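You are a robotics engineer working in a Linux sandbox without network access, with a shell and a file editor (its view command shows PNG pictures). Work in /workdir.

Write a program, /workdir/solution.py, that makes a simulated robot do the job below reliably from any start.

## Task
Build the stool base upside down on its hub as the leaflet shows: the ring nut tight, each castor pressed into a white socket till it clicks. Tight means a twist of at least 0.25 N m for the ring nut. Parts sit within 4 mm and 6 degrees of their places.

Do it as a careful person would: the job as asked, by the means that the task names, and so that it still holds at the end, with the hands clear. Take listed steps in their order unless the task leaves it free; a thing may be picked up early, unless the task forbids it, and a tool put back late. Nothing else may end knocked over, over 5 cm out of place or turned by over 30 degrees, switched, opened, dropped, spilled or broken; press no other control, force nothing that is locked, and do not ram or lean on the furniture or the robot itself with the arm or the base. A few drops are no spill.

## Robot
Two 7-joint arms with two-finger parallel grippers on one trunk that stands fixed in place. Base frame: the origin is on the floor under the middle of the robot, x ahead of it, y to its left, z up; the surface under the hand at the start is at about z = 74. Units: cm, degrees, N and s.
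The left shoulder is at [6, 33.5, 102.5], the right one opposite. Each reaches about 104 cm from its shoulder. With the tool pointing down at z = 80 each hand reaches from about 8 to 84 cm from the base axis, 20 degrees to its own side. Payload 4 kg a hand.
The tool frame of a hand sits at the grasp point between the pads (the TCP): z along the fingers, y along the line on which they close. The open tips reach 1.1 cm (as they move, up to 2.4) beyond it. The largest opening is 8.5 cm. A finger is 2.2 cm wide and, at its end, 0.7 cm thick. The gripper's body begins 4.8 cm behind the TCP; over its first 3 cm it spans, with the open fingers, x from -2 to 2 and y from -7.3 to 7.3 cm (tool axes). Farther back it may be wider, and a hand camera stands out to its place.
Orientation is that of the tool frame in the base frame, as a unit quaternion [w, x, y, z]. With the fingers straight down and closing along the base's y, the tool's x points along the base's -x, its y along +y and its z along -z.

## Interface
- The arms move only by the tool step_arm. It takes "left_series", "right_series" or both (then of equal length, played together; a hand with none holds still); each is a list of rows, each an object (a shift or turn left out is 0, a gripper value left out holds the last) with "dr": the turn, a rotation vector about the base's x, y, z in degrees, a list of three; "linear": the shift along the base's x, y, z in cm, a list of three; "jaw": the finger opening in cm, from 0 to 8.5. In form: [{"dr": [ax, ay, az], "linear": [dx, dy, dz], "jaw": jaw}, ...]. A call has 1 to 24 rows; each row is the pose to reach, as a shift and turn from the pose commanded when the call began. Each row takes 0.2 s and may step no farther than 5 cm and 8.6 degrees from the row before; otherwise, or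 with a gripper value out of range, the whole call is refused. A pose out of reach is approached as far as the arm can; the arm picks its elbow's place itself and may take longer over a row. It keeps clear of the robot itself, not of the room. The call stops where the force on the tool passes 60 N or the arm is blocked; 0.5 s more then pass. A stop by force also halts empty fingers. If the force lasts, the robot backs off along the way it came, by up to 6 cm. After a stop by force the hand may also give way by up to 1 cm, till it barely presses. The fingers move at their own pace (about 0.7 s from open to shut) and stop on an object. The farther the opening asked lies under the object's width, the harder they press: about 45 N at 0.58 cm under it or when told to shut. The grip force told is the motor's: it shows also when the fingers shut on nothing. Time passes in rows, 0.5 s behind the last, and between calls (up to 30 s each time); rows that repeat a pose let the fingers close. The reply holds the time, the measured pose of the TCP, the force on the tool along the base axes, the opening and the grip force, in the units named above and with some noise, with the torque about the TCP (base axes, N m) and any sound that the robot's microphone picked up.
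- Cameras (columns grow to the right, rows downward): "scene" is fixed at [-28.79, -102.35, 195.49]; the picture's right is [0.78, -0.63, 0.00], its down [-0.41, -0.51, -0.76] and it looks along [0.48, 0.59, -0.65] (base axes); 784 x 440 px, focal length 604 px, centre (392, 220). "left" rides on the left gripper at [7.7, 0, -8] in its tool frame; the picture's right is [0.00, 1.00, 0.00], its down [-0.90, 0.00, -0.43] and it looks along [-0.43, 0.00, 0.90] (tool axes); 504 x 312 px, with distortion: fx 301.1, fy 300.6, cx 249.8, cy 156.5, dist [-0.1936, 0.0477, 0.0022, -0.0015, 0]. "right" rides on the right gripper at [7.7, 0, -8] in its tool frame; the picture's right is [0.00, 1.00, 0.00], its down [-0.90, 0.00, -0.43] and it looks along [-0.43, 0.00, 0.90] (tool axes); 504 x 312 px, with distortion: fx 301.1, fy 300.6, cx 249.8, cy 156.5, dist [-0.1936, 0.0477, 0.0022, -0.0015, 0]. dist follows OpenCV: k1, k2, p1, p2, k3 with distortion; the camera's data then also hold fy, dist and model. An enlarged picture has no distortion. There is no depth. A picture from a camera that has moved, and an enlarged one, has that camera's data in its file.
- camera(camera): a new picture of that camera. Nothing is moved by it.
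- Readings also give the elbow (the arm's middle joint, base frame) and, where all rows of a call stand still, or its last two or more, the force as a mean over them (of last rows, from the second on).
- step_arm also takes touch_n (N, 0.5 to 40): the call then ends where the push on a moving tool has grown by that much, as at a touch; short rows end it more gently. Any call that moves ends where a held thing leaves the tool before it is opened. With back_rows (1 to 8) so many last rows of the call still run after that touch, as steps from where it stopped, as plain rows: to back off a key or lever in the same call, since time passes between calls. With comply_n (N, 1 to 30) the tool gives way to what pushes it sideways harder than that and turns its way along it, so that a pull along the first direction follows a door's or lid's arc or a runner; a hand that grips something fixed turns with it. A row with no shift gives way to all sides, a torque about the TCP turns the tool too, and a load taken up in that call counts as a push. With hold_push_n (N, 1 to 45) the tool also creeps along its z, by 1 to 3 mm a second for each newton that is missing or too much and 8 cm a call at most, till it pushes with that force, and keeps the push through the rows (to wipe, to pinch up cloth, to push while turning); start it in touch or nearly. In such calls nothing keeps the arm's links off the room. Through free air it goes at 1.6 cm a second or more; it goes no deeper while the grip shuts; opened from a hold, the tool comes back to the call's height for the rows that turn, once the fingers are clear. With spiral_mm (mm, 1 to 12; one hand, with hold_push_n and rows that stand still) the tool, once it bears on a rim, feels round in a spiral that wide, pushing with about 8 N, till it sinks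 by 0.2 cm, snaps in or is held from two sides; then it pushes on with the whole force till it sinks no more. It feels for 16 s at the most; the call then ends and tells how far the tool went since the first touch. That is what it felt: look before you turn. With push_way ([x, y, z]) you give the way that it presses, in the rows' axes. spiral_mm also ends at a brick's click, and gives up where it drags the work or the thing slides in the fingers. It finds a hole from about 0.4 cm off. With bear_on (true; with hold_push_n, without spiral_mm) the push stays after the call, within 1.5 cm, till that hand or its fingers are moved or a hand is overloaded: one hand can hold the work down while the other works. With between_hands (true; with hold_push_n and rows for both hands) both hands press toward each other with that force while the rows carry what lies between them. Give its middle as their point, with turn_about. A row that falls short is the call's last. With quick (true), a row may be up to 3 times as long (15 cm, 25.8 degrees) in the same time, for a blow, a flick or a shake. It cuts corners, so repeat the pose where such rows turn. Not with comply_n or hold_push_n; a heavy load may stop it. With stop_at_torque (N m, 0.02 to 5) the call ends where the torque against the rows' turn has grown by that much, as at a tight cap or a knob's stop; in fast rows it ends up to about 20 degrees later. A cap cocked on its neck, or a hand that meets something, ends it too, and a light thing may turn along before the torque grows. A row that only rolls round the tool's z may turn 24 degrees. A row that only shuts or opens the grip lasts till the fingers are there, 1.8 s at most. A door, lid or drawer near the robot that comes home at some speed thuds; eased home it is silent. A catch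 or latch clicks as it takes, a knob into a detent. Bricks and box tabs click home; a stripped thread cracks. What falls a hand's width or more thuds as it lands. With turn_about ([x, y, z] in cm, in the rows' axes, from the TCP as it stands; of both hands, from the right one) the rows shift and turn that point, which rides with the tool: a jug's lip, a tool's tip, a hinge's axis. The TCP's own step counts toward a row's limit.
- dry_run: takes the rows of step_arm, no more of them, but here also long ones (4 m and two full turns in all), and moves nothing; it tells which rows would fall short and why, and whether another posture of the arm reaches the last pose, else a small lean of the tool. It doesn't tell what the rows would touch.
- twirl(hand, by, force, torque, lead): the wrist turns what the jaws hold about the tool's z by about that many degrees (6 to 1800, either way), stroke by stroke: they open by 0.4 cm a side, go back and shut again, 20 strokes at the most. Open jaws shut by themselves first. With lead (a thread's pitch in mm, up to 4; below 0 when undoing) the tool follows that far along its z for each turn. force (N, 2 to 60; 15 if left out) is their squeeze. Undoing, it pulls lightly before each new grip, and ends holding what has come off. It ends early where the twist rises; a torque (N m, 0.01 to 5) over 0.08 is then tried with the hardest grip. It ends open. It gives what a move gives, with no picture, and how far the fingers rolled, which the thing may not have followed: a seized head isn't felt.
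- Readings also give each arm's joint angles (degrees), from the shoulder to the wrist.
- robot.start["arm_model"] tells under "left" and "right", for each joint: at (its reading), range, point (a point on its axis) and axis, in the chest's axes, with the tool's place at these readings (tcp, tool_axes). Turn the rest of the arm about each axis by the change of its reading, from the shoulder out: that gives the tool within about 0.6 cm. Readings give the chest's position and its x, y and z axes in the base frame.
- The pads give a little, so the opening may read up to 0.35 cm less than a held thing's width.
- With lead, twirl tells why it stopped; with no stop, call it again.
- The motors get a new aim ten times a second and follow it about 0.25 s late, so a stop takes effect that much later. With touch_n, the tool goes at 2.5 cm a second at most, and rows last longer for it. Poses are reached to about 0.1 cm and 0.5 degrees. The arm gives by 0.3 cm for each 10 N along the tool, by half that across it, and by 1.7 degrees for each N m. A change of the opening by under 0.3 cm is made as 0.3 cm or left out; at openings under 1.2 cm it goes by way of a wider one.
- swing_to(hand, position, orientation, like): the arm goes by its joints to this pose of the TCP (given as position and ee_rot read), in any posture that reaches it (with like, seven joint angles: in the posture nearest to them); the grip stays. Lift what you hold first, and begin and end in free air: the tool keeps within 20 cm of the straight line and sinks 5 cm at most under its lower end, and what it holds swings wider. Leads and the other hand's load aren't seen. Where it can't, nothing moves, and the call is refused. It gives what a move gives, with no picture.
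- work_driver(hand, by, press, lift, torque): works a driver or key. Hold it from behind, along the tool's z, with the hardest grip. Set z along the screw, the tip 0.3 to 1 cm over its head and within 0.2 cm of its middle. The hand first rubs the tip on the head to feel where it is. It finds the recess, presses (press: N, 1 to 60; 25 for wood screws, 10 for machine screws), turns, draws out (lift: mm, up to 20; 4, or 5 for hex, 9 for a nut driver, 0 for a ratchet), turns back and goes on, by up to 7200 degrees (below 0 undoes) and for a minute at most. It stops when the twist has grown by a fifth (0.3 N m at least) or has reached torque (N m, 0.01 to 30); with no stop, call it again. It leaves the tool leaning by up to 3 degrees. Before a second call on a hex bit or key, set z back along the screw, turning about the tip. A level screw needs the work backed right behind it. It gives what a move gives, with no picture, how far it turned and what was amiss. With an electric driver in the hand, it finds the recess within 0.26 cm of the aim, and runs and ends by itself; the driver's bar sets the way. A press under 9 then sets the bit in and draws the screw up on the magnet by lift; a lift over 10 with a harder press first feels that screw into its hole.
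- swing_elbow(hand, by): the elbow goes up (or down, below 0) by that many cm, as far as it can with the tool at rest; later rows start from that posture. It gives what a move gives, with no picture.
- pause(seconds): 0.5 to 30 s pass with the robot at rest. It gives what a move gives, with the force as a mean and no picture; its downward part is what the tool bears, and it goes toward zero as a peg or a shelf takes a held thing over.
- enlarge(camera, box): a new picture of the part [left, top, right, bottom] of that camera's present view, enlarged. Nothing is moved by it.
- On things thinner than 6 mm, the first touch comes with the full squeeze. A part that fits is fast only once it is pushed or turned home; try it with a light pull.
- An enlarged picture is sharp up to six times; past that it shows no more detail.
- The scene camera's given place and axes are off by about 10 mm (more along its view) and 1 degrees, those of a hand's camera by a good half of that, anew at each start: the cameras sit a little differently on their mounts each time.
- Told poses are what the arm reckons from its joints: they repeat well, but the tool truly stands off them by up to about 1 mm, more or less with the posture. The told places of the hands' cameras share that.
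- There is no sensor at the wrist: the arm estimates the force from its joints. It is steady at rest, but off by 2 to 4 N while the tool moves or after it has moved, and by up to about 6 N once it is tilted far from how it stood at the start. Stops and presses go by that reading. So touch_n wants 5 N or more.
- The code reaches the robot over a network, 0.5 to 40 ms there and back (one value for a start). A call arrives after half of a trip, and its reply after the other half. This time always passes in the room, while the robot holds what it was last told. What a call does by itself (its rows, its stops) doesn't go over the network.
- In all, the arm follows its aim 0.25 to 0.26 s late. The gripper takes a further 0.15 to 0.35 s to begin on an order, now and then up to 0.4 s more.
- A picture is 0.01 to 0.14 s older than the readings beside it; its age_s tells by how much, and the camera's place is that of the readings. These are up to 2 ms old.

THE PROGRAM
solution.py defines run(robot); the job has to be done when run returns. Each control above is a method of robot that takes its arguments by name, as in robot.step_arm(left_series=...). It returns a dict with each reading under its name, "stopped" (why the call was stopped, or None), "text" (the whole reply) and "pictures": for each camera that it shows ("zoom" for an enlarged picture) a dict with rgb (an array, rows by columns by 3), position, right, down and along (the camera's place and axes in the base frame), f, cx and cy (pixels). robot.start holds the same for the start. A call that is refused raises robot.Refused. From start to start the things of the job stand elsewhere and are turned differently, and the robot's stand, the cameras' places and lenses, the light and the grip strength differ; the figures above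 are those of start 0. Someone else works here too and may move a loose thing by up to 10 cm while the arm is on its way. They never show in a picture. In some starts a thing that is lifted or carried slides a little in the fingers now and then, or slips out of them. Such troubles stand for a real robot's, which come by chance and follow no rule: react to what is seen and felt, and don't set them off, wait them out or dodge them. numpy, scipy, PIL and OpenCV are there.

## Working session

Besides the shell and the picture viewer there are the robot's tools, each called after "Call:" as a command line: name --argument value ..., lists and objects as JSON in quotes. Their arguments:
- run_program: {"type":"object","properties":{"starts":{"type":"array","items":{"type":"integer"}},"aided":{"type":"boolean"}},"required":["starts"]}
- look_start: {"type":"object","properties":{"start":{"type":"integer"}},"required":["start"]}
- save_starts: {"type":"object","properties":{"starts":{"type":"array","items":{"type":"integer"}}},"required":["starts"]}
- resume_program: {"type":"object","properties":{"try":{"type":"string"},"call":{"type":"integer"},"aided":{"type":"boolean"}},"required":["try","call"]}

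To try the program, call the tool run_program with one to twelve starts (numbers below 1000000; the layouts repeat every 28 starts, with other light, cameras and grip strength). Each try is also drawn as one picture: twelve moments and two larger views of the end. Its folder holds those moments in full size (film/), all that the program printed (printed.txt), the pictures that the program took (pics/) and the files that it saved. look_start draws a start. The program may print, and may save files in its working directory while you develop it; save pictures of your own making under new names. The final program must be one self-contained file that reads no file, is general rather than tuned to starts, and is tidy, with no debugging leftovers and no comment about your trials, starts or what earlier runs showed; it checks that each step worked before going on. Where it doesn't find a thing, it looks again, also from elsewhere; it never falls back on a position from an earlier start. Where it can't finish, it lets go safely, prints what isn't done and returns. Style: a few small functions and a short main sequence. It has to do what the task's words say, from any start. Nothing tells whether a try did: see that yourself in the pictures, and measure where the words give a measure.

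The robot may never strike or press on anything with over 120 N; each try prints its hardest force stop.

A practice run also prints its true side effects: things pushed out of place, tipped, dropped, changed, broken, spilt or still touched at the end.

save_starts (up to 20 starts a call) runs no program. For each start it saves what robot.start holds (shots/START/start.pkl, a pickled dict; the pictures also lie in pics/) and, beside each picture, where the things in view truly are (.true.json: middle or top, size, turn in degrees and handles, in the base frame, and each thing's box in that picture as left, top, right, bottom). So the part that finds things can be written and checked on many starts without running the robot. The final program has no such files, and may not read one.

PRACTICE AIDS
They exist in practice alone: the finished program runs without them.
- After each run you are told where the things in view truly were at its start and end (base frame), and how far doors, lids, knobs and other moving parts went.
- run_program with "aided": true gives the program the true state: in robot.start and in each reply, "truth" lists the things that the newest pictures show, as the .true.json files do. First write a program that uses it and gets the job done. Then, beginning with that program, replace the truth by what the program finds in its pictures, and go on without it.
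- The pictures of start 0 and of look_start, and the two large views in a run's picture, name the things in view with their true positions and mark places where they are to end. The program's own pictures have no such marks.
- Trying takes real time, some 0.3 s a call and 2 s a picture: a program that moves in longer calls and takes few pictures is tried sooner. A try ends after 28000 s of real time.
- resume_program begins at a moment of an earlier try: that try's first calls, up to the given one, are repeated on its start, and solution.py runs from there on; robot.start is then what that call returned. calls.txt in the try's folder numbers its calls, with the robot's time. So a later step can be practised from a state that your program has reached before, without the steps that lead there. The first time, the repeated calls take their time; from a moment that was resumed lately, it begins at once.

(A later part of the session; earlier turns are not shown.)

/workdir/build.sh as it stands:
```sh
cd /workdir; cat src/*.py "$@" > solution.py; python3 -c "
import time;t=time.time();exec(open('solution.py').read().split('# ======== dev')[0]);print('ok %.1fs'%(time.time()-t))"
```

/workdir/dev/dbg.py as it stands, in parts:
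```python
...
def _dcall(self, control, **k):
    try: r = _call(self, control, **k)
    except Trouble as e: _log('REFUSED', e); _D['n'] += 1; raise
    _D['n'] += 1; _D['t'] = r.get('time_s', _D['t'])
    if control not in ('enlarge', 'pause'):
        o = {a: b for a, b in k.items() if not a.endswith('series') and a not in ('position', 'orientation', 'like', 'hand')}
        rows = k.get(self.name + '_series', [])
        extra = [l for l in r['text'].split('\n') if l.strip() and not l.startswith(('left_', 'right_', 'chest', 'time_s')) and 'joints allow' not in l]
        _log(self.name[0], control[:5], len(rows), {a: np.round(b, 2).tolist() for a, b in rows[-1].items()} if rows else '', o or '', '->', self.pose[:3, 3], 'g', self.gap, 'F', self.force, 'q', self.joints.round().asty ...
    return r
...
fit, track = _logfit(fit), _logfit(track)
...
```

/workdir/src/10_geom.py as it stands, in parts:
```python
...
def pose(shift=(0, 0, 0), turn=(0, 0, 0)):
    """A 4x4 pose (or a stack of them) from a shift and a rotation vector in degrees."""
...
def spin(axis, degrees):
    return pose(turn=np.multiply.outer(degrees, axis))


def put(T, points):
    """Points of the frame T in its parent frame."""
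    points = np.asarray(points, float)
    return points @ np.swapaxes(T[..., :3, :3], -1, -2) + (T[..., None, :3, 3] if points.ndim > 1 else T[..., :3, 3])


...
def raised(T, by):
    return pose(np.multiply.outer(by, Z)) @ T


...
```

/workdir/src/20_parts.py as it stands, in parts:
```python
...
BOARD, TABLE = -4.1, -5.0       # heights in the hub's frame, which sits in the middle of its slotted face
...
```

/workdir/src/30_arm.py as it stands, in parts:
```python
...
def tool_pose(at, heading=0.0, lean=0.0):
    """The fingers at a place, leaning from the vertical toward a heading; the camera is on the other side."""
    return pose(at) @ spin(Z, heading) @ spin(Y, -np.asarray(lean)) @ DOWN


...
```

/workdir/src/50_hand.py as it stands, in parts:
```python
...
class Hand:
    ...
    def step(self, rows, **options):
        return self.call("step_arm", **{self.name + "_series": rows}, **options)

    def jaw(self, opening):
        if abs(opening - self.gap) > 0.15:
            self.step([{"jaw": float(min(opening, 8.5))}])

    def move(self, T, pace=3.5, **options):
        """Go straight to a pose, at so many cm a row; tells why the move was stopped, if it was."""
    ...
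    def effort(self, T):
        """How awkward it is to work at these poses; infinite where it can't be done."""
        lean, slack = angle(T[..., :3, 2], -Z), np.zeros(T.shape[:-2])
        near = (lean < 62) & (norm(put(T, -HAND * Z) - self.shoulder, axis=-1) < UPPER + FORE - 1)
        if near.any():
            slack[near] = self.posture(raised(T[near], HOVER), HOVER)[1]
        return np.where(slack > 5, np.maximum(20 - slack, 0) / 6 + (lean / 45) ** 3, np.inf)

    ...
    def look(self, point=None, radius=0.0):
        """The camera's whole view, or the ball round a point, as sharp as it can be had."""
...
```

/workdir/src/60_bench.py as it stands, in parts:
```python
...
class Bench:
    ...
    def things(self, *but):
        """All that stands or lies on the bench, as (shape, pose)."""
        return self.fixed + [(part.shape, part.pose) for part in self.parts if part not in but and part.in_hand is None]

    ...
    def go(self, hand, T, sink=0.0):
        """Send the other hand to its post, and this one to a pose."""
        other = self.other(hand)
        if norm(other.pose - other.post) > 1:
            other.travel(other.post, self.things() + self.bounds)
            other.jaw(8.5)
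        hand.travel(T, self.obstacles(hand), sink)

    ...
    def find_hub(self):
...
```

Call:
resume_program --try "015_start2" --call 397 --aided true

```text
start 2: the program ran to its end; ended at 1245 s after 401 calls; force stops 0; side effects: star castor1 is still touched; picture: runs/018_start2/film.png
truly, at the start (base frame, cm): stool leg middle [50.6, 30.2, 76.8], turned 86.0 degrees; white socket middle [59.8, -34.9, 76.1], turned -95.0 degrees; stool leg middle [56.3, 34.8, 77.8], turned 90.0 degrees; white socket middle [63.7, -34.8, 76.1], turned -73.0 degrees; stool leg middle [62.4, 34.8, 77.8], turned 90.0 degrees; white socket middle [82.2, -34.6, 76.1], turned 33.0 degrees; stool leg middle [68.5, 34.8, 77.8], turned 90.0 degrees; white socket middle [47.9, -45.6, 75.2], turned -170.0 degrees; stool leg middle [83.0, 29.7, 76.8], turned 120.0 degrees; white socket middle [72.4, -48.9, 75.2], turned 168.0 degrees; clamp plate middle [50.3, -19.0, 75.4], turned -83.0 degrees; stool castor middle [61.1, -12.5, 76.9], turned -32.0 degrees; stool castor middle [53.1, -34.8, 77.8], turned 126.0 degrees; stool castor middle [58.1, -48.1, 76.0], turned -3.0 degrees; stool castor middle [65.6, -29.2, 76.9], turned 108.0 degrees; stool castor middle [77.7, -47.7, 76.0], turned 71.0 degrees
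truly, at the end (base frame, cm): stool leg middle [79.2, 1.8, 78.4], turned -1.0 degrees; stool leg middle [71.4, 13.2, 78.4], turned 71.0 degrees; white socket middle [52.0, -8.8, 80.5], turned 174.0 degrees; stool leg middle [58.1, 9.1, 78.4], turned 143.0 degrees; white socket middle [86.4, 1.7, 80.5], turned 41.0 degrees; stool leg middle [57.8, -4.7, 78.4], turned -145.0 degrees; stool leg middle [70.9, -9.2, 78.4], turned -73.0 degrees; white socket middle [73.2, -16.3, 81.8], turned 70.0 degrees; clamp plate middle [67.5, 2.1, 79.4], turned 159.0 degrees; stool castor middle [78.9, -21.4, 101.1], turned 142.0 degrees; stool castor middle [75.0, 1.5, 80.6], turned 1.0 degrees; stool castor middle [58.1, -48.1, 76.0], turned -3.0 degrees; stool castor middle [72.5, 19.8, 83.2], turned -169.0 degrees; stool castor middle [77.7, -47.7, 76.0], turned 65.0 degrees; ring nut middle [67.5, 2.1, 80.9], turned -104.0 degrees; slotted hub middle [67.5, 2.1, 78.4], turned -91.0 degrees
[449 795s 109] lower socket r 0.28 [-0.9 -1.9  5.5]
socket 0.8286713286713286 [-0.03 -0.07 -0.03]
[507 858s 226] lower socket r 0.87 [ 2.5 -0.7  3.1]
socket 0.33771929824561403 [-0.19  0.03 -0.44]
[558 919s 328] lower socket r 0.26 [-2.2 -1.7  5. ]
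socket 0.8833333333333333 [0.1  0.02 0.01]
[602 966s 408] lower socket r -0.08 [0.3 1.3 4. ]
socket 0.7870967741935484 [ 0.04  0.06 -0.04]
[645 1030s 510] lower socket r -0.15 [ 0.8 -0.1  1.1]
socket 0.7138728323699421 [ 0.04 -0.03 -0.02]
[689 1090s 603] lower castor r 0.44 [ 0.3 -3.7  6.5]
[690 1092s 613] lower castor r 1.33 [-2.2 -4.3 19.5]
castor 0.18136439267886856 [-0.08  0.   -0.55]
[748 1161s 739] lower castor r 0.07 [-0.7 -2.   4.9]
[749 1162s 748] lower castor r 1.04 [-4.2 -6.4 16.3]
castor 0.6442953020134228 [-0.03 -0.    0.07]
[779 1217s 832] aside castor [ 60.03 -16.49  75.86]
run:1421 run:1345 fit_castor:1324 g:1389 line_up:1229 go:1015 travel:938 swing:925 swing:926 swing:920 _dcall:1359 call:855 Trouble('swing_to was refused: it found no way there; nothing moved')
[798 1245s 869] end [1, 1, 5, 2, 5]
```

```bash
cd /workdir && cat > dev/lg.sh <<'E'
# lg.sh run from to : condensed log
awk -v a=$2 -v b=$3 '{n=substr($1,2)+0} n>=a && n<=b' /workdir/runs/$1*/log.txt | sed -e "s/'linear': //; s/'dr': //; s/stopped in row/ROW/; s/: the force on the tool changed.*got/ touch/; s/ [0-9]*\] / /; s/step_ //; s/  */ /g" | cut -c1-${4:-230}
E
bash dev/lg.sh 018 432 452; echo; bash dev/lg.sh 018 478 520; echo; bash dev/lg.sh 018 660 800 | grep -v "plan\|jaw': 8.5"
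```

```text
[432 784s r 4 {[-0.0, -0.05, -13.12], [-0.1, -0.16, -0.13]} -> [85.53 1.38 85.93] g 2.27 F [-0.4 -2.6 1.1] q 
[439 787s track line_up leg [437, 439] sup 0.59 moved [ 0.08 -0.53 -0.16] [ 0. -0. -0.]
[439 787s fit line_up leg [437] sup 0.87 moved [-0.01 -0.04 0.02] [ 0. -0. -0.]
[439 787s fit line_up leg [439] sup 0.54 moved [-0.04 -0.01 -0.02] [ 0. -0. -0.]
[439 787s track line_up socket [437, 439] sup 0.79 moved [ 0.05 0.15 -0.15] [-1. 1.2 -0.4]
[440 788s r 1 {[-0.07, -0.65, -0.13], [1.14, -1.07, 0.0]} -> [85.41 0.84 85.69] g 2.27 F [-1.1 -1.8 0. ] q 
[447 791s track line_up leg [445, 447] sup 0.65 moved [-0.04 0. 0. ] [-0. 0. -0.]
[447 791s fit line_up leg [445] sup 0.84 moved [-0.01 -0.06 0.02] [ 0. -0. -0.]
[447 791s fit line_up leg [447] sup 0.56 moved [-0.03 -0.01 -0.02] [ 0. -0. -0.]
[447 791s track line_up socket [445, 447] sup 0.75 moved [ 0.01 -0.08 0.01] [-0.3 0. 0. ]
[448 793s r 1 {[-0.03, -0.02, 0.01], [0.23, -0.05, 0.0]} -> [85.42 0.74 85.78] g 2.27 F [-0.9 -1.8 0.1] q 
[448 793s lined up socket [86.53 1.77 81.27] r[ 0. -0. -0.3]
[449 795s r 11 {[-0.05, -0.03, -2.57], [-0.24, 0.05, 0.07]} {'touch_n': 10} -> [85.4 0.76 83.73] g 2.27 F [-0.9 -1.9 5.5] q 
[450 797s r 1 {'jaw': 3.57} -> [85.38 0.75 83.72] g 3.55 F [-0.6 -1.5 0. ] q 
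[451 798s r 2 {[0.0, 0.0, 6.5], [0.0, 0.0, 0.0]} -> [85.3 0.78 89.66] g 3.55 F [-1.2 -0.3 0. ] q 
[452 799s r 1 {[0.08, -0.03, 0.56], [0.6, -0.23, -0.57]} -> [85.44 0.7 90.3 ] g 3.55 F [-0.6 -0.3 0.1] q 

[478 834s r swing 0 -> [ 73.95 -32.69 98.26] g 2.24 F [-0.8 -1.1 0.1] q [-1 52 0 38 -2 84 16] 
[478 834s REFUSED swing_to was refused: it found no way there; nothing moved
[480 837s r swing 0 -> [ 74.1 -24.22 98.45] g 2.21 F [ 0.5 -0.5 0.7] q [ 9 50 -1 40 5 81 74] 
[481 841s r swing 0 -> [ 73.22 -15.68 98.99] g 2.21 F [-0.2 -0.6 1.9] q [ 19 50 -1 42 11 78 133] 
[482 843s r 4 {[-0.04, -0.08, -12.71], [0.05, -0.07, -0.05]} -> [ 73.16 -15.79 86.33] g 2.21 F [-0.5 -0.8 1. ] q 
[489 845s track line_up leg [487, 489] sup 0.50 moved [-0.71 -0.17 -0.04] [ 0. -0. -0.]
[489 845s fit line_up leg [487] sup 0.74 moved [-0. 0. 0.01] [-0. -0. -0.]
[489 845s fit line_up leg [489] sup 0.31 moved [-0. -0.02 0.02] [-0. -0. 0.]
[489 845s track line_up socket [487, 489] sup 0.46 moved [-0.26 0.06 0.07] [2.3 3.5 0.4]
[490 847s r 1 {[-0.61, -0.09, -0.18], [-2.23, -3.59, -0.02]} -> [ 72.57 -15.88 86.13] g 2.21 F [ 0.8 -0.9 0.8] q 
[497 849s track line_up leg [495, 497] sup 0.48 moved [0.01 0.06 0.02] [0. 0. 0.]
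[497 849s fit line_up leg [495] sup 0.72 moved [ 0.01 -0. -0.01] [ 0. 0. -0.]
[497 849s fit line_up leg [497] sup 0.34 moved [0.08 0.01 0.02] [ 0. -0. 0.]
[497 849s track line_up socket [495, 497] sup 0.42 moved [-0.08 0.1 0.05] [ 1.2 2.3 -0. ]
[498 851s r 1 {[-0.01, 0.01, -0.03], [-1.26, -2.3, -0.01]} -> [ 72.52 -15.87 86.04] g 2.21 F [-0.8 -0.3 0.4] q 
[505 854s track line_up leg [503, 505] sup 0.49 moved [-0.02 -0.04 -0. ] [ 0. 0. -0.]
[505 854s fit line_up leg [503] sup 0.70 moved [-0. 0. 0.] [-0. -0. -0.]
[505 854s fit line_up leg [505] sup 0.30 moved [ 0.01 -0.01 0.01] [-0. 0. 0.]
[505 854s track line_up socket [503, 505] sup 0.49 moved [ 0.08 -0.04 -0.04] [0.1 0.7 0. ]
[506 856s r 1 {[-0.1, 0.02, 0.06], [-0.05, -0.54, -0.0]} -> [ 72.43 -15.78 86.1 ] g 2.21 F [-0.6 -0.4 2.1] q 
[506 856s lined up socket [ 72.88 -16.12 81.36] r[ 0.2 0.2 -85.8]
[507 858s r 11 {[0.01, -0.05, -2.53], [0.04, -0.07, 0.11]} {'touch_n': 10} -> [ 72.54 -15.88 84.68] g 2.21 F [ 2.5 -0.7 3.1] q ROW 11 (right hand) touch
[508 860s r 1 {'jaw': 3.51} -> [ 72.4 -15.88 84.65] g 3.52 F [-0.3 -0.4 1.3] q 
[509 860s r 2 {[0.0, 0.0, 6.5], [0.0, 0.0, 0.0]} -> [ 72.34 -15.93 91.11] g 3.52 F [ 0.1 -3.2 1.4] q 
[516 863s track fit_socket socket [514, 516] sup 0.34 moved [-0.18 0.02 -0.64] [-0.7 -0.8 -0.8]
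[516 863s FETCH socket
[516 863s plan socket [ 63.6 -34.65 76.12] 24 1.2s ('3.4', 'right', array([73.19, 20.31, 82.63]), 'lean 30 30')
[516 863s plan socket [ 59.85 -34.81 76.22] 24 1.1s ('4.4', 'right', array([73.19, 20.31, 82.63]), 'lean 27 30')
[516 863s plan socket [ 48.15 -45.62 75.29] 24 0.6s ('3.3', 'right', array([73.19, 20.31, 82.63]), 'lean 27 30')
[517 868s r 3 {[0.0, 0.0, 7.87], [0.0, 0.0, 0.0]} -> [ 72.37 -15.89 98.98] g 3.52 F [-0.8 -0.6 0.9] q 
[518 871s r swing 0 -> [ 48.48 -46.27 99. ] g 3.52 F [ 1.2 0.7 -0.8] q [-41 41 -28 68 1 96 146] 
[519 873s r 5 {[0.04, -0.05, -14.56], [-0.06, -0.1, -0.07]} -> [ 48.56 -46.4 84.51] g 3.52 F [ 1.9 1. -0.6] q 
[520 875s r 1 {'jaw': 8.5} -> [ 48.59 -46.4 84.47] g 8.48 F [1.8 1.6 0.2] q 

[663 1054s track inspect castor [663] sup 0.86 moved [-0.21 0.01 -0.04] [-1. 2. 0.7]
[663 1054s fit inspect castor [663] sup 0.73 moved [ 0. -0. -0.] [0.1 0. 0. ]
[663 1054s fit inspect castor [663] sup 0.70 moved [ 0. -0. -0.] [-0. -0. -0.]
[664 1057s r 1 {'jaw': 5.6} -> [ 52.6 -33.99 86.41] g 5.63 F [-0.7 -1.1 1. ] q 
[665 1058s r 1 {[-0.31, 0.02, -3.12], [-0.84, 1.81, 0.47]} -> [ 52.24 -33.98 83.23] g 5.63 F [-0.6 -0.7 3. ] q 
[666 1060s r 7 {[0.05, 0.01, -3.44], [-0.09, 0.16, 0.07]} {'touch_n': 12} -> [ 52.29 -34.02 79.85] g 5.63 F [-1.1 -2.8 3.6] q 
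[667 1061s r 1 {'jaw': 0.0} -> [ 52.26 -34.02 79.85] g 4.19 F [-0.6 -2.4 3.7] q 
[668 1063s r 7 {[0.03, 0.05, 6.44], [0.37, -0.07, -0.01]} -> [ 52.3 -33.95 86.27] g 4.19 F [-0.1 -1.5 0.4] q 
[669 1065s r 4 {[0.0, 0.0, 12.73], [0.0, 0.0, 0.0]} -> [ 52.29 -33.95 98.98] g 4.19 F [-0.8 -2.6 1.2] q 
[670 1074s r swing 0 -> [84.64 1.83 99.05] g 4.19 F [-1.2 -2.1 0.9] q [ 32 58 1 38 28 49 -44] 
[671 1075s r 4 {[-0.03, -0.05, -11.32], [0.2, -0.12, 0.19]} -> [84.62 1.74 87.67] g 4.19 F [-3. -1.5 1.3] q 
[678 1078s track line_up socket [676, 678] sup 0.79 moved [-0.12 0.04 0.03] [-0. -0. -0.]
[678 1078s fit line_up socket [676] sup 0.00 moved [0. 0. 0.] [0. 0. 0.]
[678 1078s fit line_up socket [678] sup 0.79 moved [-0. 0. 0.] [-0. -0. -0.]
[678 1078s track line_up castor [676, 678] sup 0.70 moved [ 0.01 0.14 -0.12] [-0.1 2.3 0.1]
[679 1080s r 1 {[-0.17, -0.07, 0.19], [0.02, -2.14, 0.0]} -> [84.47 1.63 87.86] g 4.19 F [-2.5 -2.3 -0.1] q 
[686 1082s track line_up socket [684, 686] sup 0.80 moved [-0.02 0.02 0.02] [-0. -0. 0.]
[686 1082s fit line_up socket [684] sup 0.00 moved [0. 0. 0.] [0. 0. 0.]
[686 1082s fit line_up socket [686] sup 0.80 moved [-0. 0. 0.] [-0. -0. -0.]
[686 1082s track line_up castor [684, 686] sup 0.68 moved [-0.01 0.01 0.04] [ 0.4 1.2 -0.4]
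[687 1085s r 1 {[-0.05, 0.06, -0.02], [-0.52, -1.23, -0.0]} -> [84.33 1.72 87.76] g 4.19 F [-1.5 -2.4 1.2] q 
[688 1087s r 1 {[0.09, -0.01, 0.16], [-0.16, 0.26, 0.03]} -> [84.43 1.69 87.99] g 4.19 F [-2.4 -2.9 1.6] q 
[688 1087s lined up castor [86.39 1.84 81.74] r[ -0.1 0. 179.7]
[689 1090s r 13 {[-0.01, 0.02, -3.02], [0.25, -0.25, -0.04]} {'touch_n': 10} -> [84.62 1.75 85.64] g 4.19 F [ 0.3 -3.7 6.5] q 
[690 1092s r 7 {[-0.2, -0.04, -1.67], [-0.21, 0.78, 0.13]} {'touch_n': 40} -> [84.74 1.79 85.5 ] g 4.19 F [-2.2 -4.3 19.5] q 
[691 1093s r 1 {'jaw': 5.49} -> [84.74 1.8 85.45] g 5.47 F [-2.1 -2.5 1.4] q 
[692 1094s r 2 {[0.0, 0.0, 6.5], [0.0, 0.0, 0.0]} -> [84.18 1.69 89.74] g 5.47 F [-0.9 -2. -0.1] q 
[693 1095s r 1 {[0.56, 0.11, 2.21], [0.04, -2.26, -0.1]} -> [84.78 1.77 92.02] g 5.47 F [-3.4 -2.8 1.4] q 
[700 1097s track fit_castor castor [698, 700] sup 0.18 moved [-0.1 0.03 -0.55] [-0.7 -0.3 0.4]
[700 1097s FETCH castor
[701 1101s r 2 {[0.0, 0.0, 6.96], [0.0, 0.0, 0.0]} -> [84.77 1.77 98.94] g 5.47 F [-3.2 -3.5 0.6] q 
[702 1105s r swing 0 -> [ 64.76 -27.24 99.05] g 5.47 F [-0.1 -1.6 2.8] q [ 30 44 -1 75 55 78 -119] 
[703 1107s r 5 {[0.03, -0.01, -15.1], [-0.16, -0.12, -0.1]} -> [ 64.78 -27.26 83.94] g 5.47 F [-1.5 -1.5 4. ] q 
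[709 1109s track inspect castor [709] sup 0.88 moved [-0.02 0.02 0.04] [2.3 3. 0.8]
[709 1109s fit inspect castor [709] sup 0.83 moved [-0.02 0.01 0.01] [ 1. 1. -0.1]
[709 1109s fit inspect castor [709] sup 0.73 moved [-0.01 0. 0.01] [ 0.3 0.6 -0.1]
[710 1112s r 1 {'jaw': 5.6} -> [ 64.78 -27.24 83.94] g 5.6 F [-1.8 -1.7 3.4] q 
[711 1112s r 1 {[0.01, -0.02, -2.91], [2.55, 3.12, 0.82]} -> [ 64.86 -27.19 81.06] g 5.6 F [-1.2 -1.5 2.2] q 
[712 1115s r 8 {[-0.07, -0.07, -3.53], [0.01, 0.13, 0.09]} {'touch_n': 12} -> [ 64.79 -27.29 77.46] g 5.6 F [-1.7 -2.9 3.8] q 
[713 1116s r 1 {'jaw': 0.0} -> [ 64.78 -27.34 77.49] g 4.19 F [-1.8 -2.3 3.7] q 
[714 1118s r 7 {[0.01, 0.08, 6.54], [0.01, 0.13, 0.09]} -> [ 64.76 -27.28 83.97] g 4.19 F [-1.9 -2.5 2.1] q 
[715 1120s r 5 {[0.0, 0.0, 15.03], [0.0, 0.0, 0.0]} -> [ 64.74 -27.27 99.05] g 4.19 F [-0.6 -1.5 1.5] q 
[716 1122s r swing 0 -> [ 47.93 -29.98 109.97] g 4.19 F [-1.4 -1.6 3.2] q [ 36 17 -1 96 48 85 -115] 
[716 1122s REFUSED swing_to was refused: it found no way there; nothing moved
[718 1126s r swing 0 -> [ 40.21 -26.04 99.12] g 4.19 F [-0.5 -0.7 0.4] q [ 77 17 67 110 -1 63 -119] 
[719 1130s r swing 0 -> [ 48.02 -30.02 110. ] g 4.19 F [-2.6 -1.8 1.6] q [ 114 20 141 124 -56 47 -113] 
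[719 1130s REFUSED swing_to was refused: it found no way there; nothing moved
[720 1130s REFUSED swing_to was refused: it found no way there; nothing moved
[722 1134s r swing 0 -> [ 54.53 -20.73 111.83] g 4.19 F [-1.9 -2.5 2.4] q [ 97 29 105 104 -33 47 -53] 
[723 1138s r swing 0 -> [ 61.64 -7.32 108.08] g 4.19 F [-1.8 -2.8 1.4] q [80 37 69 84 -9 47 6] 
[724 1146s r swing 0 -> [71.71 19.72 99.01] g 4.19 F [-0.7 -2.1 -0.8] q [ 47 56 0 43 33 48 129] 
[725 1147s r 4 {[-0.02, -0.02, -11.25], [-0.1, 0.11, 0.07]} -> [71.63 19.68 87.76] g 4.19 F [-3.4 -2. 2.1] q 
[735 1149s track line_up socket [730, 735] sup 0.65 moved [ 0.14 -0.03 0.03] [-0. -0. 0.]
[735 1149s fit line_up socket [730] sup 0.82 moved [ 0.01 -0.03 0.02] [-0. -0. -0.]
[735 1149s fit line_up socket [735] sup 0.71 moved [-0.02 0.03 -0.01] [-0. -0. 0.]
[735 1149s track line_up castor [730, 735] sup 0.75 moved [-0.03 0.02 -0.08] [-0.3 0.7 -0. ]
[736 1152s r 1 {[0.21, -0.02, 0.1], [0.19, -0.55, -0.0]} -> [71.83 19.66 87.83] g 4.19 F [-0.8 -1. 0.1] q 
[746 1155s track line_up socket [741, 746] sup 0.70 moved [-0.02 -0. 0.01] [-0.1 -0. 0. ]
[746 1155s fit line_up socket [741] sup 0.82 moved [-0. -0.04 0.02] [ 0. -0. -0.]
[746 1155s fit line_up socket [746] sup 0.79 moved [-0.02 0.02 -0. ] [-0. -0. 0.]
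[746 1155s track line_up castor [741, 746] sup 0.80 moved [-0.02 -0. 0.01] [-0.1 0.1 0.2]
[747 1158s r 1 {[0.01, -0.0, 0.02], [0.19, -0.66, 0.0]} -> [71.9 19.7 87.88] g 4.19 F [-1.4 -1.4 0.8] q 
[747 1158s lined up castor [73.68 20.06 81.74] r[ -0.1 -0. -168.3]
[748 1161s r 12 {[-0.07, -0.02, -2.96], [-0.12, 0.08, -0.35]} {'touch_n': 10} -> [71.86 19.73 85.24] g 4.19 F [-0.7 -2. 4.9] q 
[749 1162s r 6 {[-0.03, -0.05, -1.32], [0.27, 0.22, 0.19]} {'touch_n': 40} -> [71.86 19.73 85.19] g 4.19 F [-4.2 -6.4 16.3] q 
[750 1164s r 1 {'jaw': 5.49} -> [71.76 19.71 85.24] g 5.47 F [-0.9 -1.9 1.6] q 
[751 1166s r 2 {[0.0, 0.0, 6.5], [0.0, 0.0, 0.0]} -> [71.78 19.59 89.92] g 5.47 F [-1.1 -1.1 1.8] q 
[752 1168s r 1 {[-0.02, 0.12, 1.82], [0.1, -0.97, -0.01]} -> [71.74 19.78 91.93] g 5.47 F [-1.7 -1.8 2.7] q 
[759 1170s track fit_castor castor [757, 759] sup 0.64 moved [-0.04 0.02 0.07] [-0.4 -0.2 -0.2]
[759 1170s FETCH castor
[760 1181s r 3 {[0.0, 0.0, 7.09], [0.0, 0.0, 0.0]} -> [71.72 19.65 98.91] g 5.47 F [ 0.1 -1.4 0.8] q 
[761 1190s r swing 0 -> [ 62.25 -13.05 99.01] g 5.47 F [1. 0.8 1. ] q [ 19 44 1 51 -3 87 -44] 
[762 1192s r 5 {[0.01, -0.03, -14.34], [0.12, 0.27, -0.17]} -> [ 62.3 -13.04 84.72] g 5.47 F [ 0.9 -0.5 2.1] q 
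[768 1194s track inspect castor [768] sup 0.70 moved [0.03 0.08 0.31] [-2.2 -5.6 0.4]
[768 1194s fit inspect castor [768] sup 0.66 moved [ 0.01 -0.03 0.05] [-0.6 0.3 0.3]
[768 1194s fit inspect castor [768] sup 0.63 moved [ 0.01 -0.03 0.05] [-0.5 0.5 0.3]
[769 1197s r 1 {'jaw': 5.6} -> [ 62.28 -13.05 84.7 ] g 5.63 F [ 0.6 -0.5 1.1] q 
[770 1198s r 1 {[-0.14, 0.11, -2.72], [-2.23, -5.84, 0.59]} -> [ 62.1 -13.02 82. ] g 5.63 F [ 2. -0.9 0.1] q 
[771 1200s r 8 {[0.04, 0.08, -3.52], [-0.15, 0.03, 0.01]} {'touch_n': 12} -> [ 62.16 -12.9 78.4 ] g 5.63 F [-1.1 -0.6 0.8] q 
[772 1202s r 1 {'jaw': 0.0} -> [ 62.16 -12.89 78.43] g 4.19 F [-0.9 -0.5 0.9] q 
[773 1204s r 7 {[-0.02, -0.05, 6.55], [-0.15, 0.03, 0.01]} -> [ 62.17 -12.93 85.02] g 4.19 F [ 1.6 -0.5 -0.6] q 
[774 1205s r 4 {[0.0, 0.0, 13.98], [0.0, 0.0, 0.0]} -> [ 62.13 -12.95 98.96] g 4.19 F [ 0.9 0.6 -0.8] q 
[775 1210s r swing 0 -> [ 58.71 -18.82 99. ] g 4.19 F [ 0.8 -1. -0.4] q [ 19 37 3 64 2 82 -136] 
[776 1212s r 5 {[-0.01, 0.02, -17.49], [0.02, 0.25, 0.09]} -> [ 58.74 -18.78 81.48] g 4.19 F [1.1 0.2 1.7] q 
[777 1214s r 11 {[-0.04, -0.02, -3.07], [0.07, 0.15, 0.09]} {'touch_n': 8} -> [ 58.67 -18.86 78.51] g 4.19 F [ 1.1 -0.7 1.7] q 
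[778 1216s r 1 {'jaw': 5.49} -> [ 58.65 -18.82 78.48] g 5.47 F [ 1. -0.9 0.4] q 
[779 1217s r 2 {[0.0, 0.0, 6.5], [0.0, 0.0, 0.0]} -> [ 58.65 -18.78 84.99] g 5.47 F [ 0.5 -0.8 0.3] q 
[780 1219s r 5 {[0.0, 0.0, 14.01], [0.0, 0.0, 0.0]} -> [ 58.64 -18.82 99. ] g 5.47 F [0.6 0.1 0.5] q 
[781 1228s r swing 0 -> [ 58.24 -19.56 99.03] g 5.47 F [ 1. -0.4 -0.7] q [-10 26 0 108 111 -51 -61] 
[782 1229s r 5 {[-0.0, -0.03, -15.05], [0.02, 0.09, 0.1]} -> [ 58.23 -19.66 84. ] g 5.47 F [-0.7 -0.3 -0.1] q 
[788 1231s track inspect castor [788] sup 0.85 moved [-0.18 0.04 0.04] [-0.9 -1.3 0.3]
[788 1231s fit inspect castor [788] sup 0.87 moved [ 0.01 -0.01 0.02] [-0.3 -0.1 -0.1]
[788 1231s fit inspect castor [788] sup 0.73 moved [ 0. -0. 0.02] [-0.9 0.3 -0.1]
[789 1234s r 1 {'jaw': 5.6} -> [ 58.27 -19.57 83.97] g 5.6 F [-1.6 -0.6 -1.3] q 
[790 1235s r 1 {[-0.21, 0.02, -2.92], [-1.21, -1.38, 0.18]} -> [ 57.98 -19.61 81.03] g 5.6 F [-0.6 -0.4 -2.2] q 
[791 1237s r 7 {[0.08, 0.06, -3.48], [-0.07, -0.08, -0.08]} {'touch_n': 12} -> [ 58.2 -19.52 77.62] g 5.6 F [ 0. -0.7 -1.6] q 
[792 1238s r 1 {'jaw': 0.0} -> [ 58.1 -19.5 77.59] g 4.19 F [-0.6 -1. -1.1] q 
[793 1240s r 7 {[-0.04, -0.05, 6.46], [0.01, -0.03, -0.04]} -> [ 58.04 -19.58 84.03] g 4.19 F [-0.5 -1.7 -1.5] q 
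[794 1242s r 5 {[0.0, 0.0, 14.97], [0.0, 0.0, 0.0]} -> [ 58.06 -19.61 98.98] g 4.19 F [-1. -1.9 -0.7] q 
[794 1242s REFUSED swing_to was refused: it found no way there; nothing moved
[795 1242s REFUSED swing_to was refused: it found no way there; nothing moved
[797 1245s r swing 0 -> [ 77.43 -22.65 101.92] g 4.19 F [-1.8 -2.5 -0.2] q [ 0 32 -1 93 95 -17 -25] 
[797 1245s REFUSED swing_to was refused: it found no way there; nothing moved
```

View /workdir/runs/018_start2/film.png

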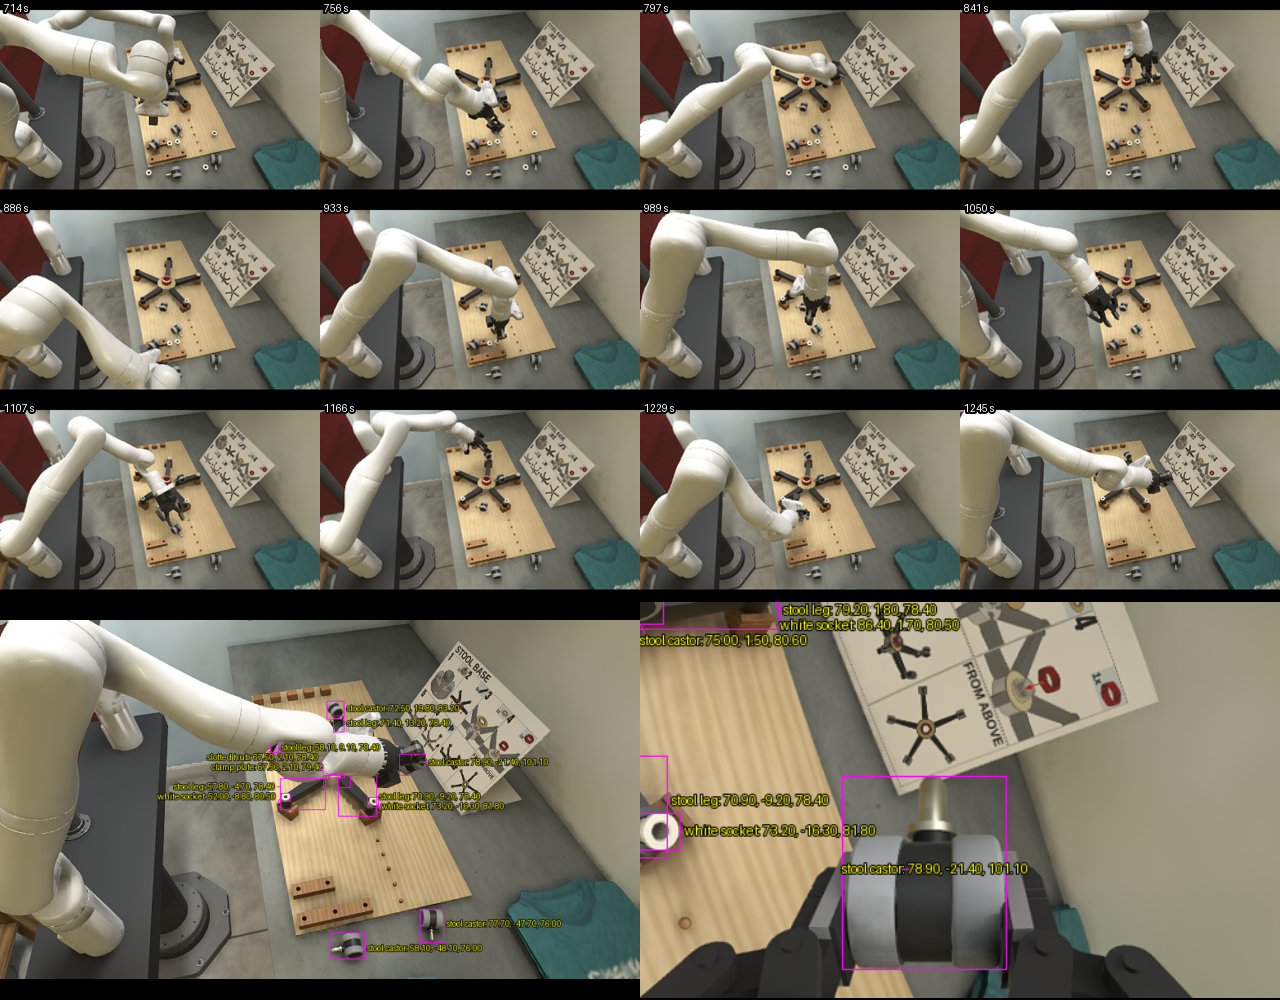

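```bash
cd /workdir/dev && python3 vw.py 018 /workdir/v/a.png 487 489 514r 503 505 516r 684 686 698r 700r 741 746 757 759 663
```

```text
(no output)
```

View /workdir/v/a.png

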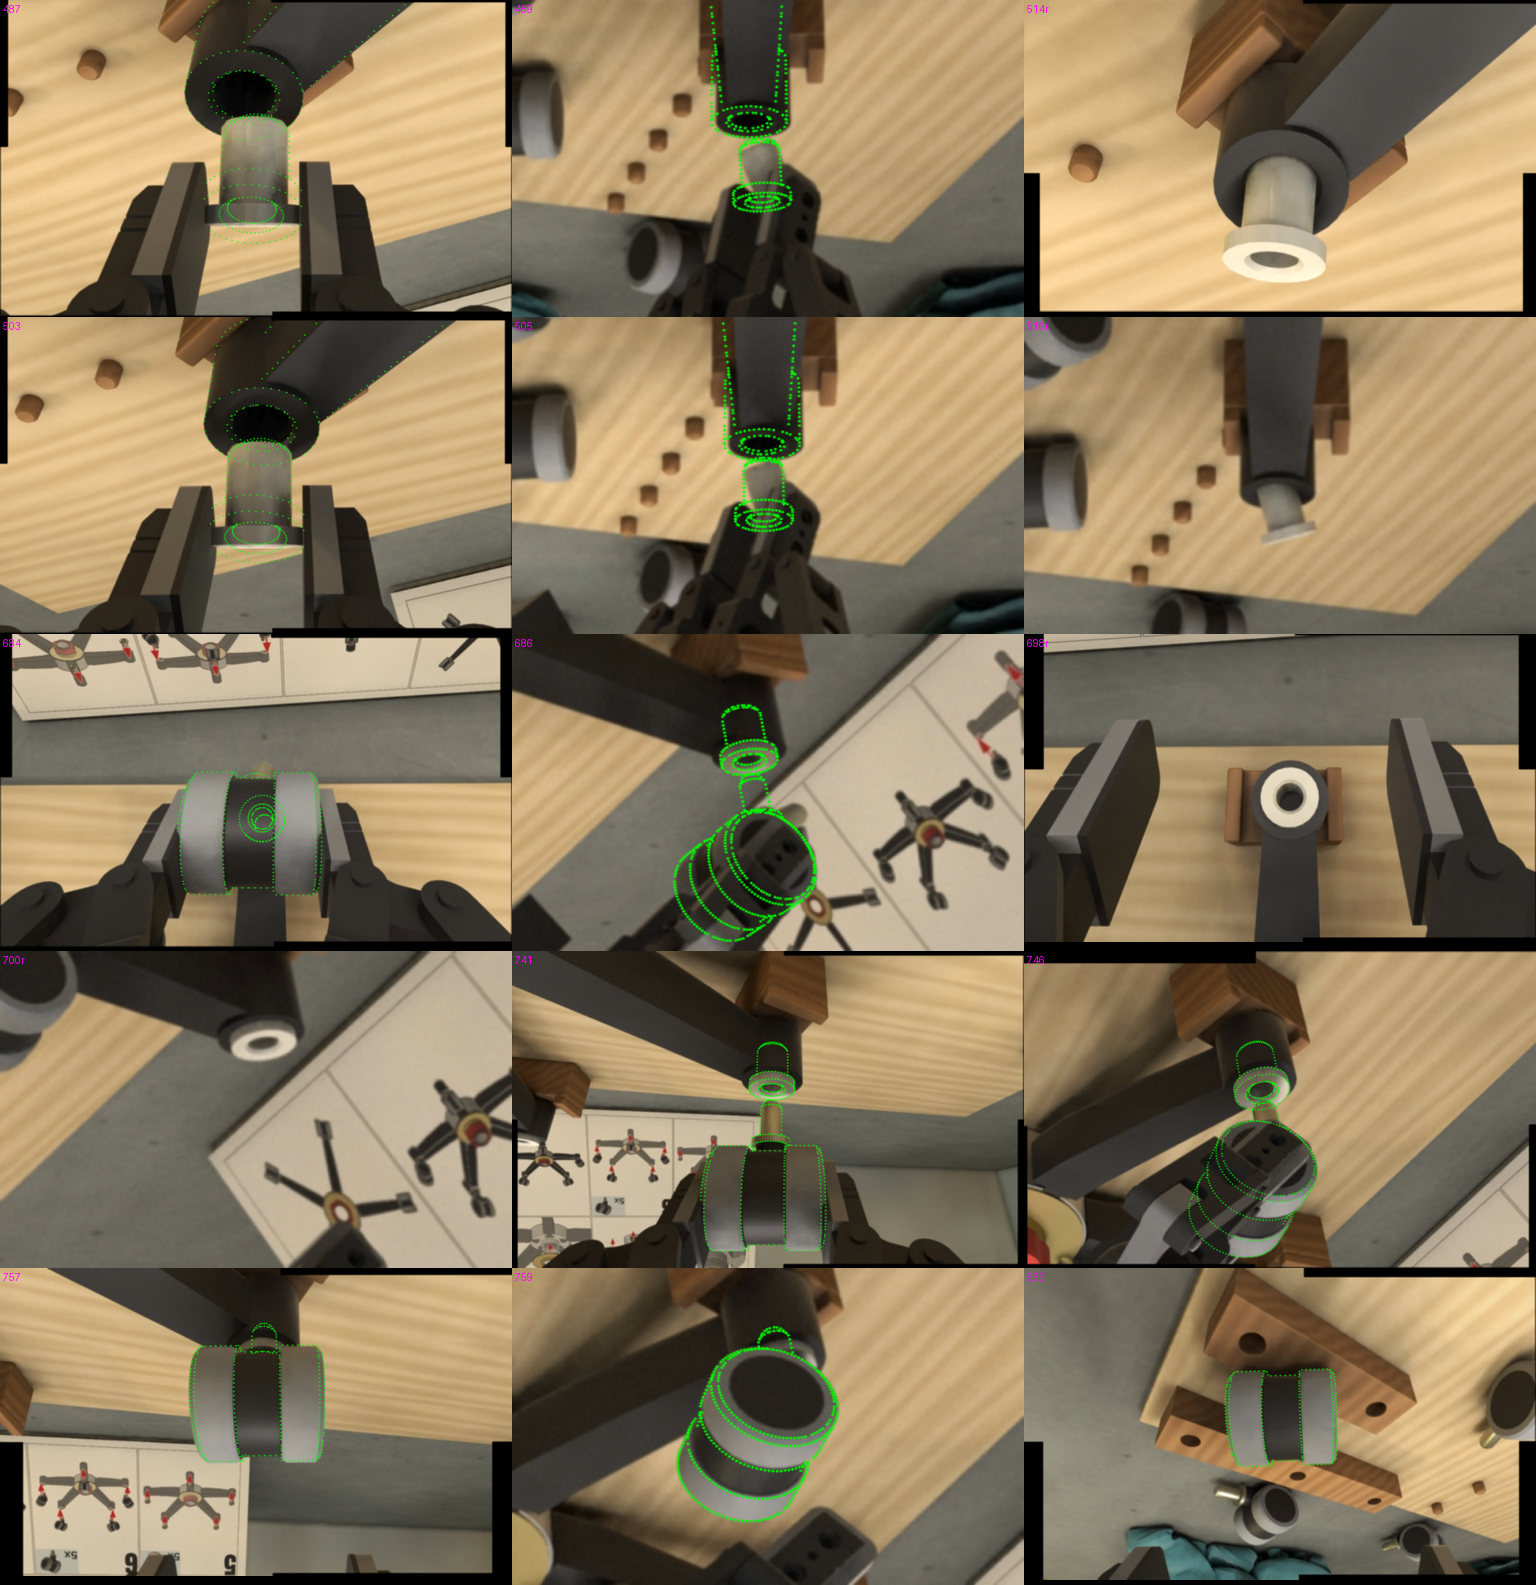

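```bash
cd /workdir
cat > dev/x1.py <<'E'

def _run(robot):
    b = Bench(robot); h = b.hands[1]; c = h.held
    for f in (20, 27, 34, 40, 45):
        r = h.step([{}] * 10, hold_push_n=f, push_way=[0, 0, -1])
        print(f, h.pose[:3, 3], h.force, h.gap, [l for l in r['text'].split('\n') if not l.startswith(('left_', 'right_', 'chest'))], list(r) if f == 20 else '')
        T, s = track(c.shape, h.pose @ c.in_hand, [h.look(c.middle, 4), b.hands[0].look(put(h.pose @ c.in_hand, -Z), 3)], b.things(), (.2, .2, .3, 1, 3, 1))
        print(s, T[:3, 3])
    h.move(raised(h.pose, 0.6), 0.2); print(h.pose[:3, 3], h.force)
    h.move(raised(h.pose, 0.6), 0.2); print(h.pose[:3, 3], h.force)
    h.move(raised(h.pose, 0.6), 0.2); print(h.pose[:3, 3], h.force)
    r = h.move(raised(h.pose, 1.2), 0.2); print(h.pose[:3, 3], h.force, r)
    r = h.move(raised(h.pose, 2), 0.2); print(h.pose[:3, 3], h.force, r)
    h.look(put(h.pose @ c.in_hand, -Z), 5); b.hands[0].look(put(h.pose @ c.in_hand, -Z), 5)
E
cp runs/018_start2/state0747.pkl runs/018_start2/state0749.pkl; echo "018_start2 749" > dev/resume.txt; bash build.sh dev/dbg.py dev/x1.py; sed -n '/^\[46[0-9]/p;/^\[47[0-9]/p' runs/018_start2/log.txt | cut -c1-200; grep -n "^749 \|^748 " runs/018_start2/calls.txt
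```

```text
ok 3.0s
[460 807s 129] r step_ 3 {'linear': [0.0, 0.0, 8.73], 'dr': [0.0, 0.0, 0.0]}  -> [85.38  0.67 98.81] g 3.55 F [-0.9 -0.9  0.8] q  
[461 811s 133] r swing 0   -> [ 72.17 -48.96  98.97] g 3.55 F [-0.8  0.2  0.4] q [ -20   52    1   38  -15   84 -108] 
[462 813s 135] r step_ 5 {'linear': [-0.06, -0.04, -14.34], 'dr': [0.08, -0.11, -0.21]}  -> [ 72.03 -49.    84.65] g 3.55 F [ 0.  -1.1 -0.4] q  
[463 814s 136] r step_ 1 {'jaw': 8.5}  -> [ 72.02 -49.01  84.63] g 8.51 F [-0.1 -1.  -0.2] q  
[468 816s 139]   track inspect socket [468] sup 0.80 moved [-0.12 -0.23  0.03] [-0.3  0.4 -2. ]
[469 818s 141] r step_ 1 {'jaw': 3.6}  -> [ 72.02 -49.    84.63] g 3.6 F [-0.1 -1.  -0.2] q  
[470 819s 142] r step_ 2 {'linear': [0.08, -0.27, -2.97], 'dr': [0.1, 1.83, 7.14]}  -> [ 72.12 -49.34  81.74] g 3.6 F [ 1.2 -0.6  0.6] q  
[471 821s 144] r step_ 8 {'linear': [-0.02, 0.07, -3.58], 'dr': [-0.23, -0.27, 0.33]} {'touch_n': 12} -> [ 72.13 -49.18  78.11] g 3.6 F [ 0.4  0.9 -0.4] q  
[472 822s 146] r step_ 1 {'jaw': 0.0}  -> [ 72.13 -49.17  78.09] g 2.24 F [ 0.4  0.8 -0.1] q  
[473 824s 149] r step_ 7 {'linear': [-0.03, -0.1, 6.57], 'dr': [0.35, 0.21, -0.1]}  -> [ 72.15 -49.25  84.68] g 2.24 F [ 0.1 -0.4 -0.5] q  
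[474 826s 152] r step_ 5 {'linear': [-0.87, 0.32, 14.32], 'dr': [0.0, 0.0, 0.0]}  -> [ 71.22 -48.97  99.05] g 2.24 F [ 0.6  1.  -0.1] q  
[474 826s 153] REFUSED swing_to was refused: it found no way there; nothing moved
[475 826s 153] REFUSED swing_to was refused: it found no way there; nothing moved
[477 830s 160] r swing 0   -> [ 73.01 -40.86  98.38] g 2.24 F [ 0.2 -0.7  1.1] q [-10  53   2  36  -9  87 -42] 
[478 834s 167] r swing 0   -> [ 73.95 -32.69  98.26] g 2.24 F [-0.8 -1.1  0.1] q [-1 52  0 38 -2 84 16] 
[478 834s 167] REFUSED swing_to was refused: it found no way there; nothing moved
748:748 1168.6 s enlarge
749:749 1168.7 s enlarge
```

```bash
cd /workdir && sed -i "s/_log('REFUSED', e); _D\['n'\] += 1; raise/_log('REFUSED', self.joints.round(), np.round(k.get('like', 0)), bool(self.held)); raise/" dev/dbg.py && sed -n 740,745p runs/018_start2/calls.txt; cp runs/018_start2/state0747.pkl runs/018_start2/state0743.pkl; echo "018_start2 743" > dev/resume.txt; bash build.sh dev/dbg.py dev/x1.py
```

```text
740 1154.8 s enlarge
741 1157.8 s step_arm
742 1160.7 s step_arm
743 1162.4 s step_arm
744 1164.3 s step_arm
745 1166.1 s step_arm
ok 2.8s
```

Call:
resume_program --try "018_start2" --call 743 --aided true

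```text
start 2: the program ran to its end; ended at 1190 s after 37 calls; force stops 0; side effects: star castor4 is still touched; picture: runs/019_start2/film.png
truly, at the start (base frame, cm): stool leg middle [50.6, 30.2, 76.8], turned 86.0 degrees; white socket middle [59.8, -34.9, 76.1], turned -95.0 degrees; stool leg middle [56.3, 34.8, 77.8], turned 90.0 degrees; white socket middle [63.7, -34.8, 76.1], turned -73.0 degrees; stool leg middle [62.4, 34.8, 77.8], turned 90.0 degrees; white socket middle [82.2, -34.6, 76.1], turned 33.0 degrees; stool leg middle [68.5, 34.8, 77.8], turned 90.0 degrees; white socket middle [47.9, -45.6, 75.2], turned -170.0 degrees; stool leg middle [83.0, 29.7, 76.8], turned 120.0 degrees; white socket middle [72.4, -48.9, 75.2], turned 168.0 degrees; clamp plate middle [50.3, -19.0, 75.4], turned -83.0 degrees; stool castor middle [61.1, -12.5, 76.9], turned -32.0 degrees; stool castor middle [53.1, -34.8, 77.8], turned 126.0 degrees; stool castor middle [58.1, -48.1, 76.0], turned -3.0 degrees; stool castor middle [65.6, -29.2, 76.9], turned 108.0 degrees; stool castor middle [77.7, -47.7, 76.0], turned 71.0 degrees
truly, at the end (base frame, cm): stool leg middle [79.3, 1.8, 78.4], turned -1.0 degrees; white socket middle [52.4, 13.4, 80.5], turned 46.0 degrees; stool leg middle [71.0, 13.3, 78.4], turned 73.0 degrees; white socket middle [51.9, -8.8, 80.5], turned 174.0 degrees; stool leg middle [58.1, 9.1, 78.4], turned 143.0 degrees; white socket middle [86.5, 1.7, 80.5], turned 42.0 degrees; stool leg middle [57.8, -4.7, 78.4], turned -145.0 degrees; white socket middle [73.0, 20.2, 80.5], turned 139.0 degrees; stool leg middle [71.0, -9.2, 78.4], turned -73.0 degrees; white socket middle [73.1, -16.1, 80.5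], turned 71.0 degrees; clamp plate middle [67.5, 2.1, 79.4], turned 160.0 degrees; stool castor middle [61.1, -12.5, 76.9], turned -32.0 degrees; stool castor middle [75.5, 1.5, 80.6], turned -2.0 degrees; stool castor middle [58.1, -48.1, 76.0], turned -3.0 degrees; stool castor middle [74.4, 20.9, 87.2], turned -168.0 degrees; stool castor middle [77.7, -47.7, 76.0], turned 65.0 degrees
20 [72.01 19.8  87.14] [-7.  -5.  18.7] 4.19 ['time_s: 1156.8', "right joints allow a turn about the tool's z of: [350.0, -70.0]"] ['stopped', 'text', 'time_s', 'left_position', 'left_ee_rot', 'left_force', 'left_mean force', 'left_moment', 'left_finger_gap', 'left_gripper_force', 'left_joint angles', 'left_elbow', 'right_position', 'right_ee_rot', 'right_force', 'right_mean force', 'right_moment', 'right_finger_gap', 'right_gripper_force', 'right_joint angles', 'right_elbow', "right joints allow a turn about the tool's z of", 'chest position', 'chest axes', 'truth', 'pictures']
0.5478547854785478 [74.2  20.43 83.67]
27 [72.11 19.93 87.11] [-6.7 -5.4 26.5] 4.19 ['time_s: 1161.7', "right joints allow a turn about the tool's z of: [350.0, -70.0]"] 
0.5436893203883495 [74.36 20.53 83.6 ]
34 [72.2  20.04 87.11] [-2.3 -1.2  4.8] 4.19 ['time_s: 1167.0', "right joints allow a turn about the tool's z of: [350.0, -70.0]", 'stops so far: 1', 'stopped in row 10 (right hand): the arm was blocked; the commanded pose is now the measured one'] 
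0.5032679738562091 [74.38 20.67 83.62]
40 [72.63 20.38 84.08] [-6.3 -6.1 27.2] 4.19 ['time_s: 1171.9', "right joints allow a turn about the tool's z of: [350.0, -80.0]", 'stops so far: 1'] 
0.45422535211267606 [75.12 21.04 81.04]
45 [73.07 20.66 83.78] [-2.4 -3.2  3.5] 4.19 ['time_s: 1177.2', "right joints allow a turn about the tool's z of: [350.0, -80.0]", 'stops so far: 2', 'stopped in row 10 (right hand): the arm was blocked; the commanded pose is now the measured one'] 
0.45714285714285713 [75.65 21.15 80.91]
[73.13 20.64 84.21] [-2.9 -1.1  1.3]
[73.11 20.62 84.89] [-1.6 -1.7  0.1]
[73.15 20.67 85.48] [ 0.  -2.4 -0.2]
[73.11 20.66 86.7 ] [-2.1 -2.7 -0.1] None
[73.09 20.67 88.69] [-1.2 -1.7  1.5] None
[780 1190s 711] end [1, 1, 5, 1, 5]
```

```bash
cd /workdir
cat > dev/x1.py <<'E'

def _run(robot):
    b = Bench(robot); b.find_hub()
    def ex(r): return [l[:90] for l in r['text'].split('\n') if not l.startswith(('left', 'right', 'chest', 'time', 'stops'))]
    for h, k, lean, dh in ((b.hands[0], 0, 35, 0), (b.hands[0], 0, 55, 0), (b.hands[0], 1, 5, 0), (b.hands[0], 2, 50, 90)):
        at = put(b.hub @ spin(Z, 72 * k), (19, 0, BOARD + 3.25)); d = at - h.shoulder
        T = tool_pose(at, np.degrees(np.arctan2(d[1], d[0])) + dh, lean) @ pose(-2.4 * Z)
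        print('---', k, lean, h.effort(T[None]))
        for mode in (0, 1):
            b.go(h, raised(T, 3), 3); h.jaw(0); h.move(raised(T, -0.5), 0.3, touch_n=6); h.move(raised(h.pose, 0.2)); p0, f0 = h.pose[:3, 3], h.force
            if mode == 0:
                for i in range(9):
                    r = h.step([{'linear': [0, 0, -0.25]}, {'linear': [0, 0, -0.5]}])
                    print(0.5 * (i + 1), h.pose[:3, 3] - p0, h.force - f0, ex(r))
                    if r['stopped'] or h.force[2] > 50: break
            else:
                r = h.step([{}] * 20, hold_push_n=45, push_way=[0, 0, -1]); print('hold', h.pose[:3, 3] - p0, h.force - f0, ex(r))
            h.move(raised(T, 4))
E
bash build.sh dev/dbg.py dev/x1.py
```

```text
ok 2.9s
```

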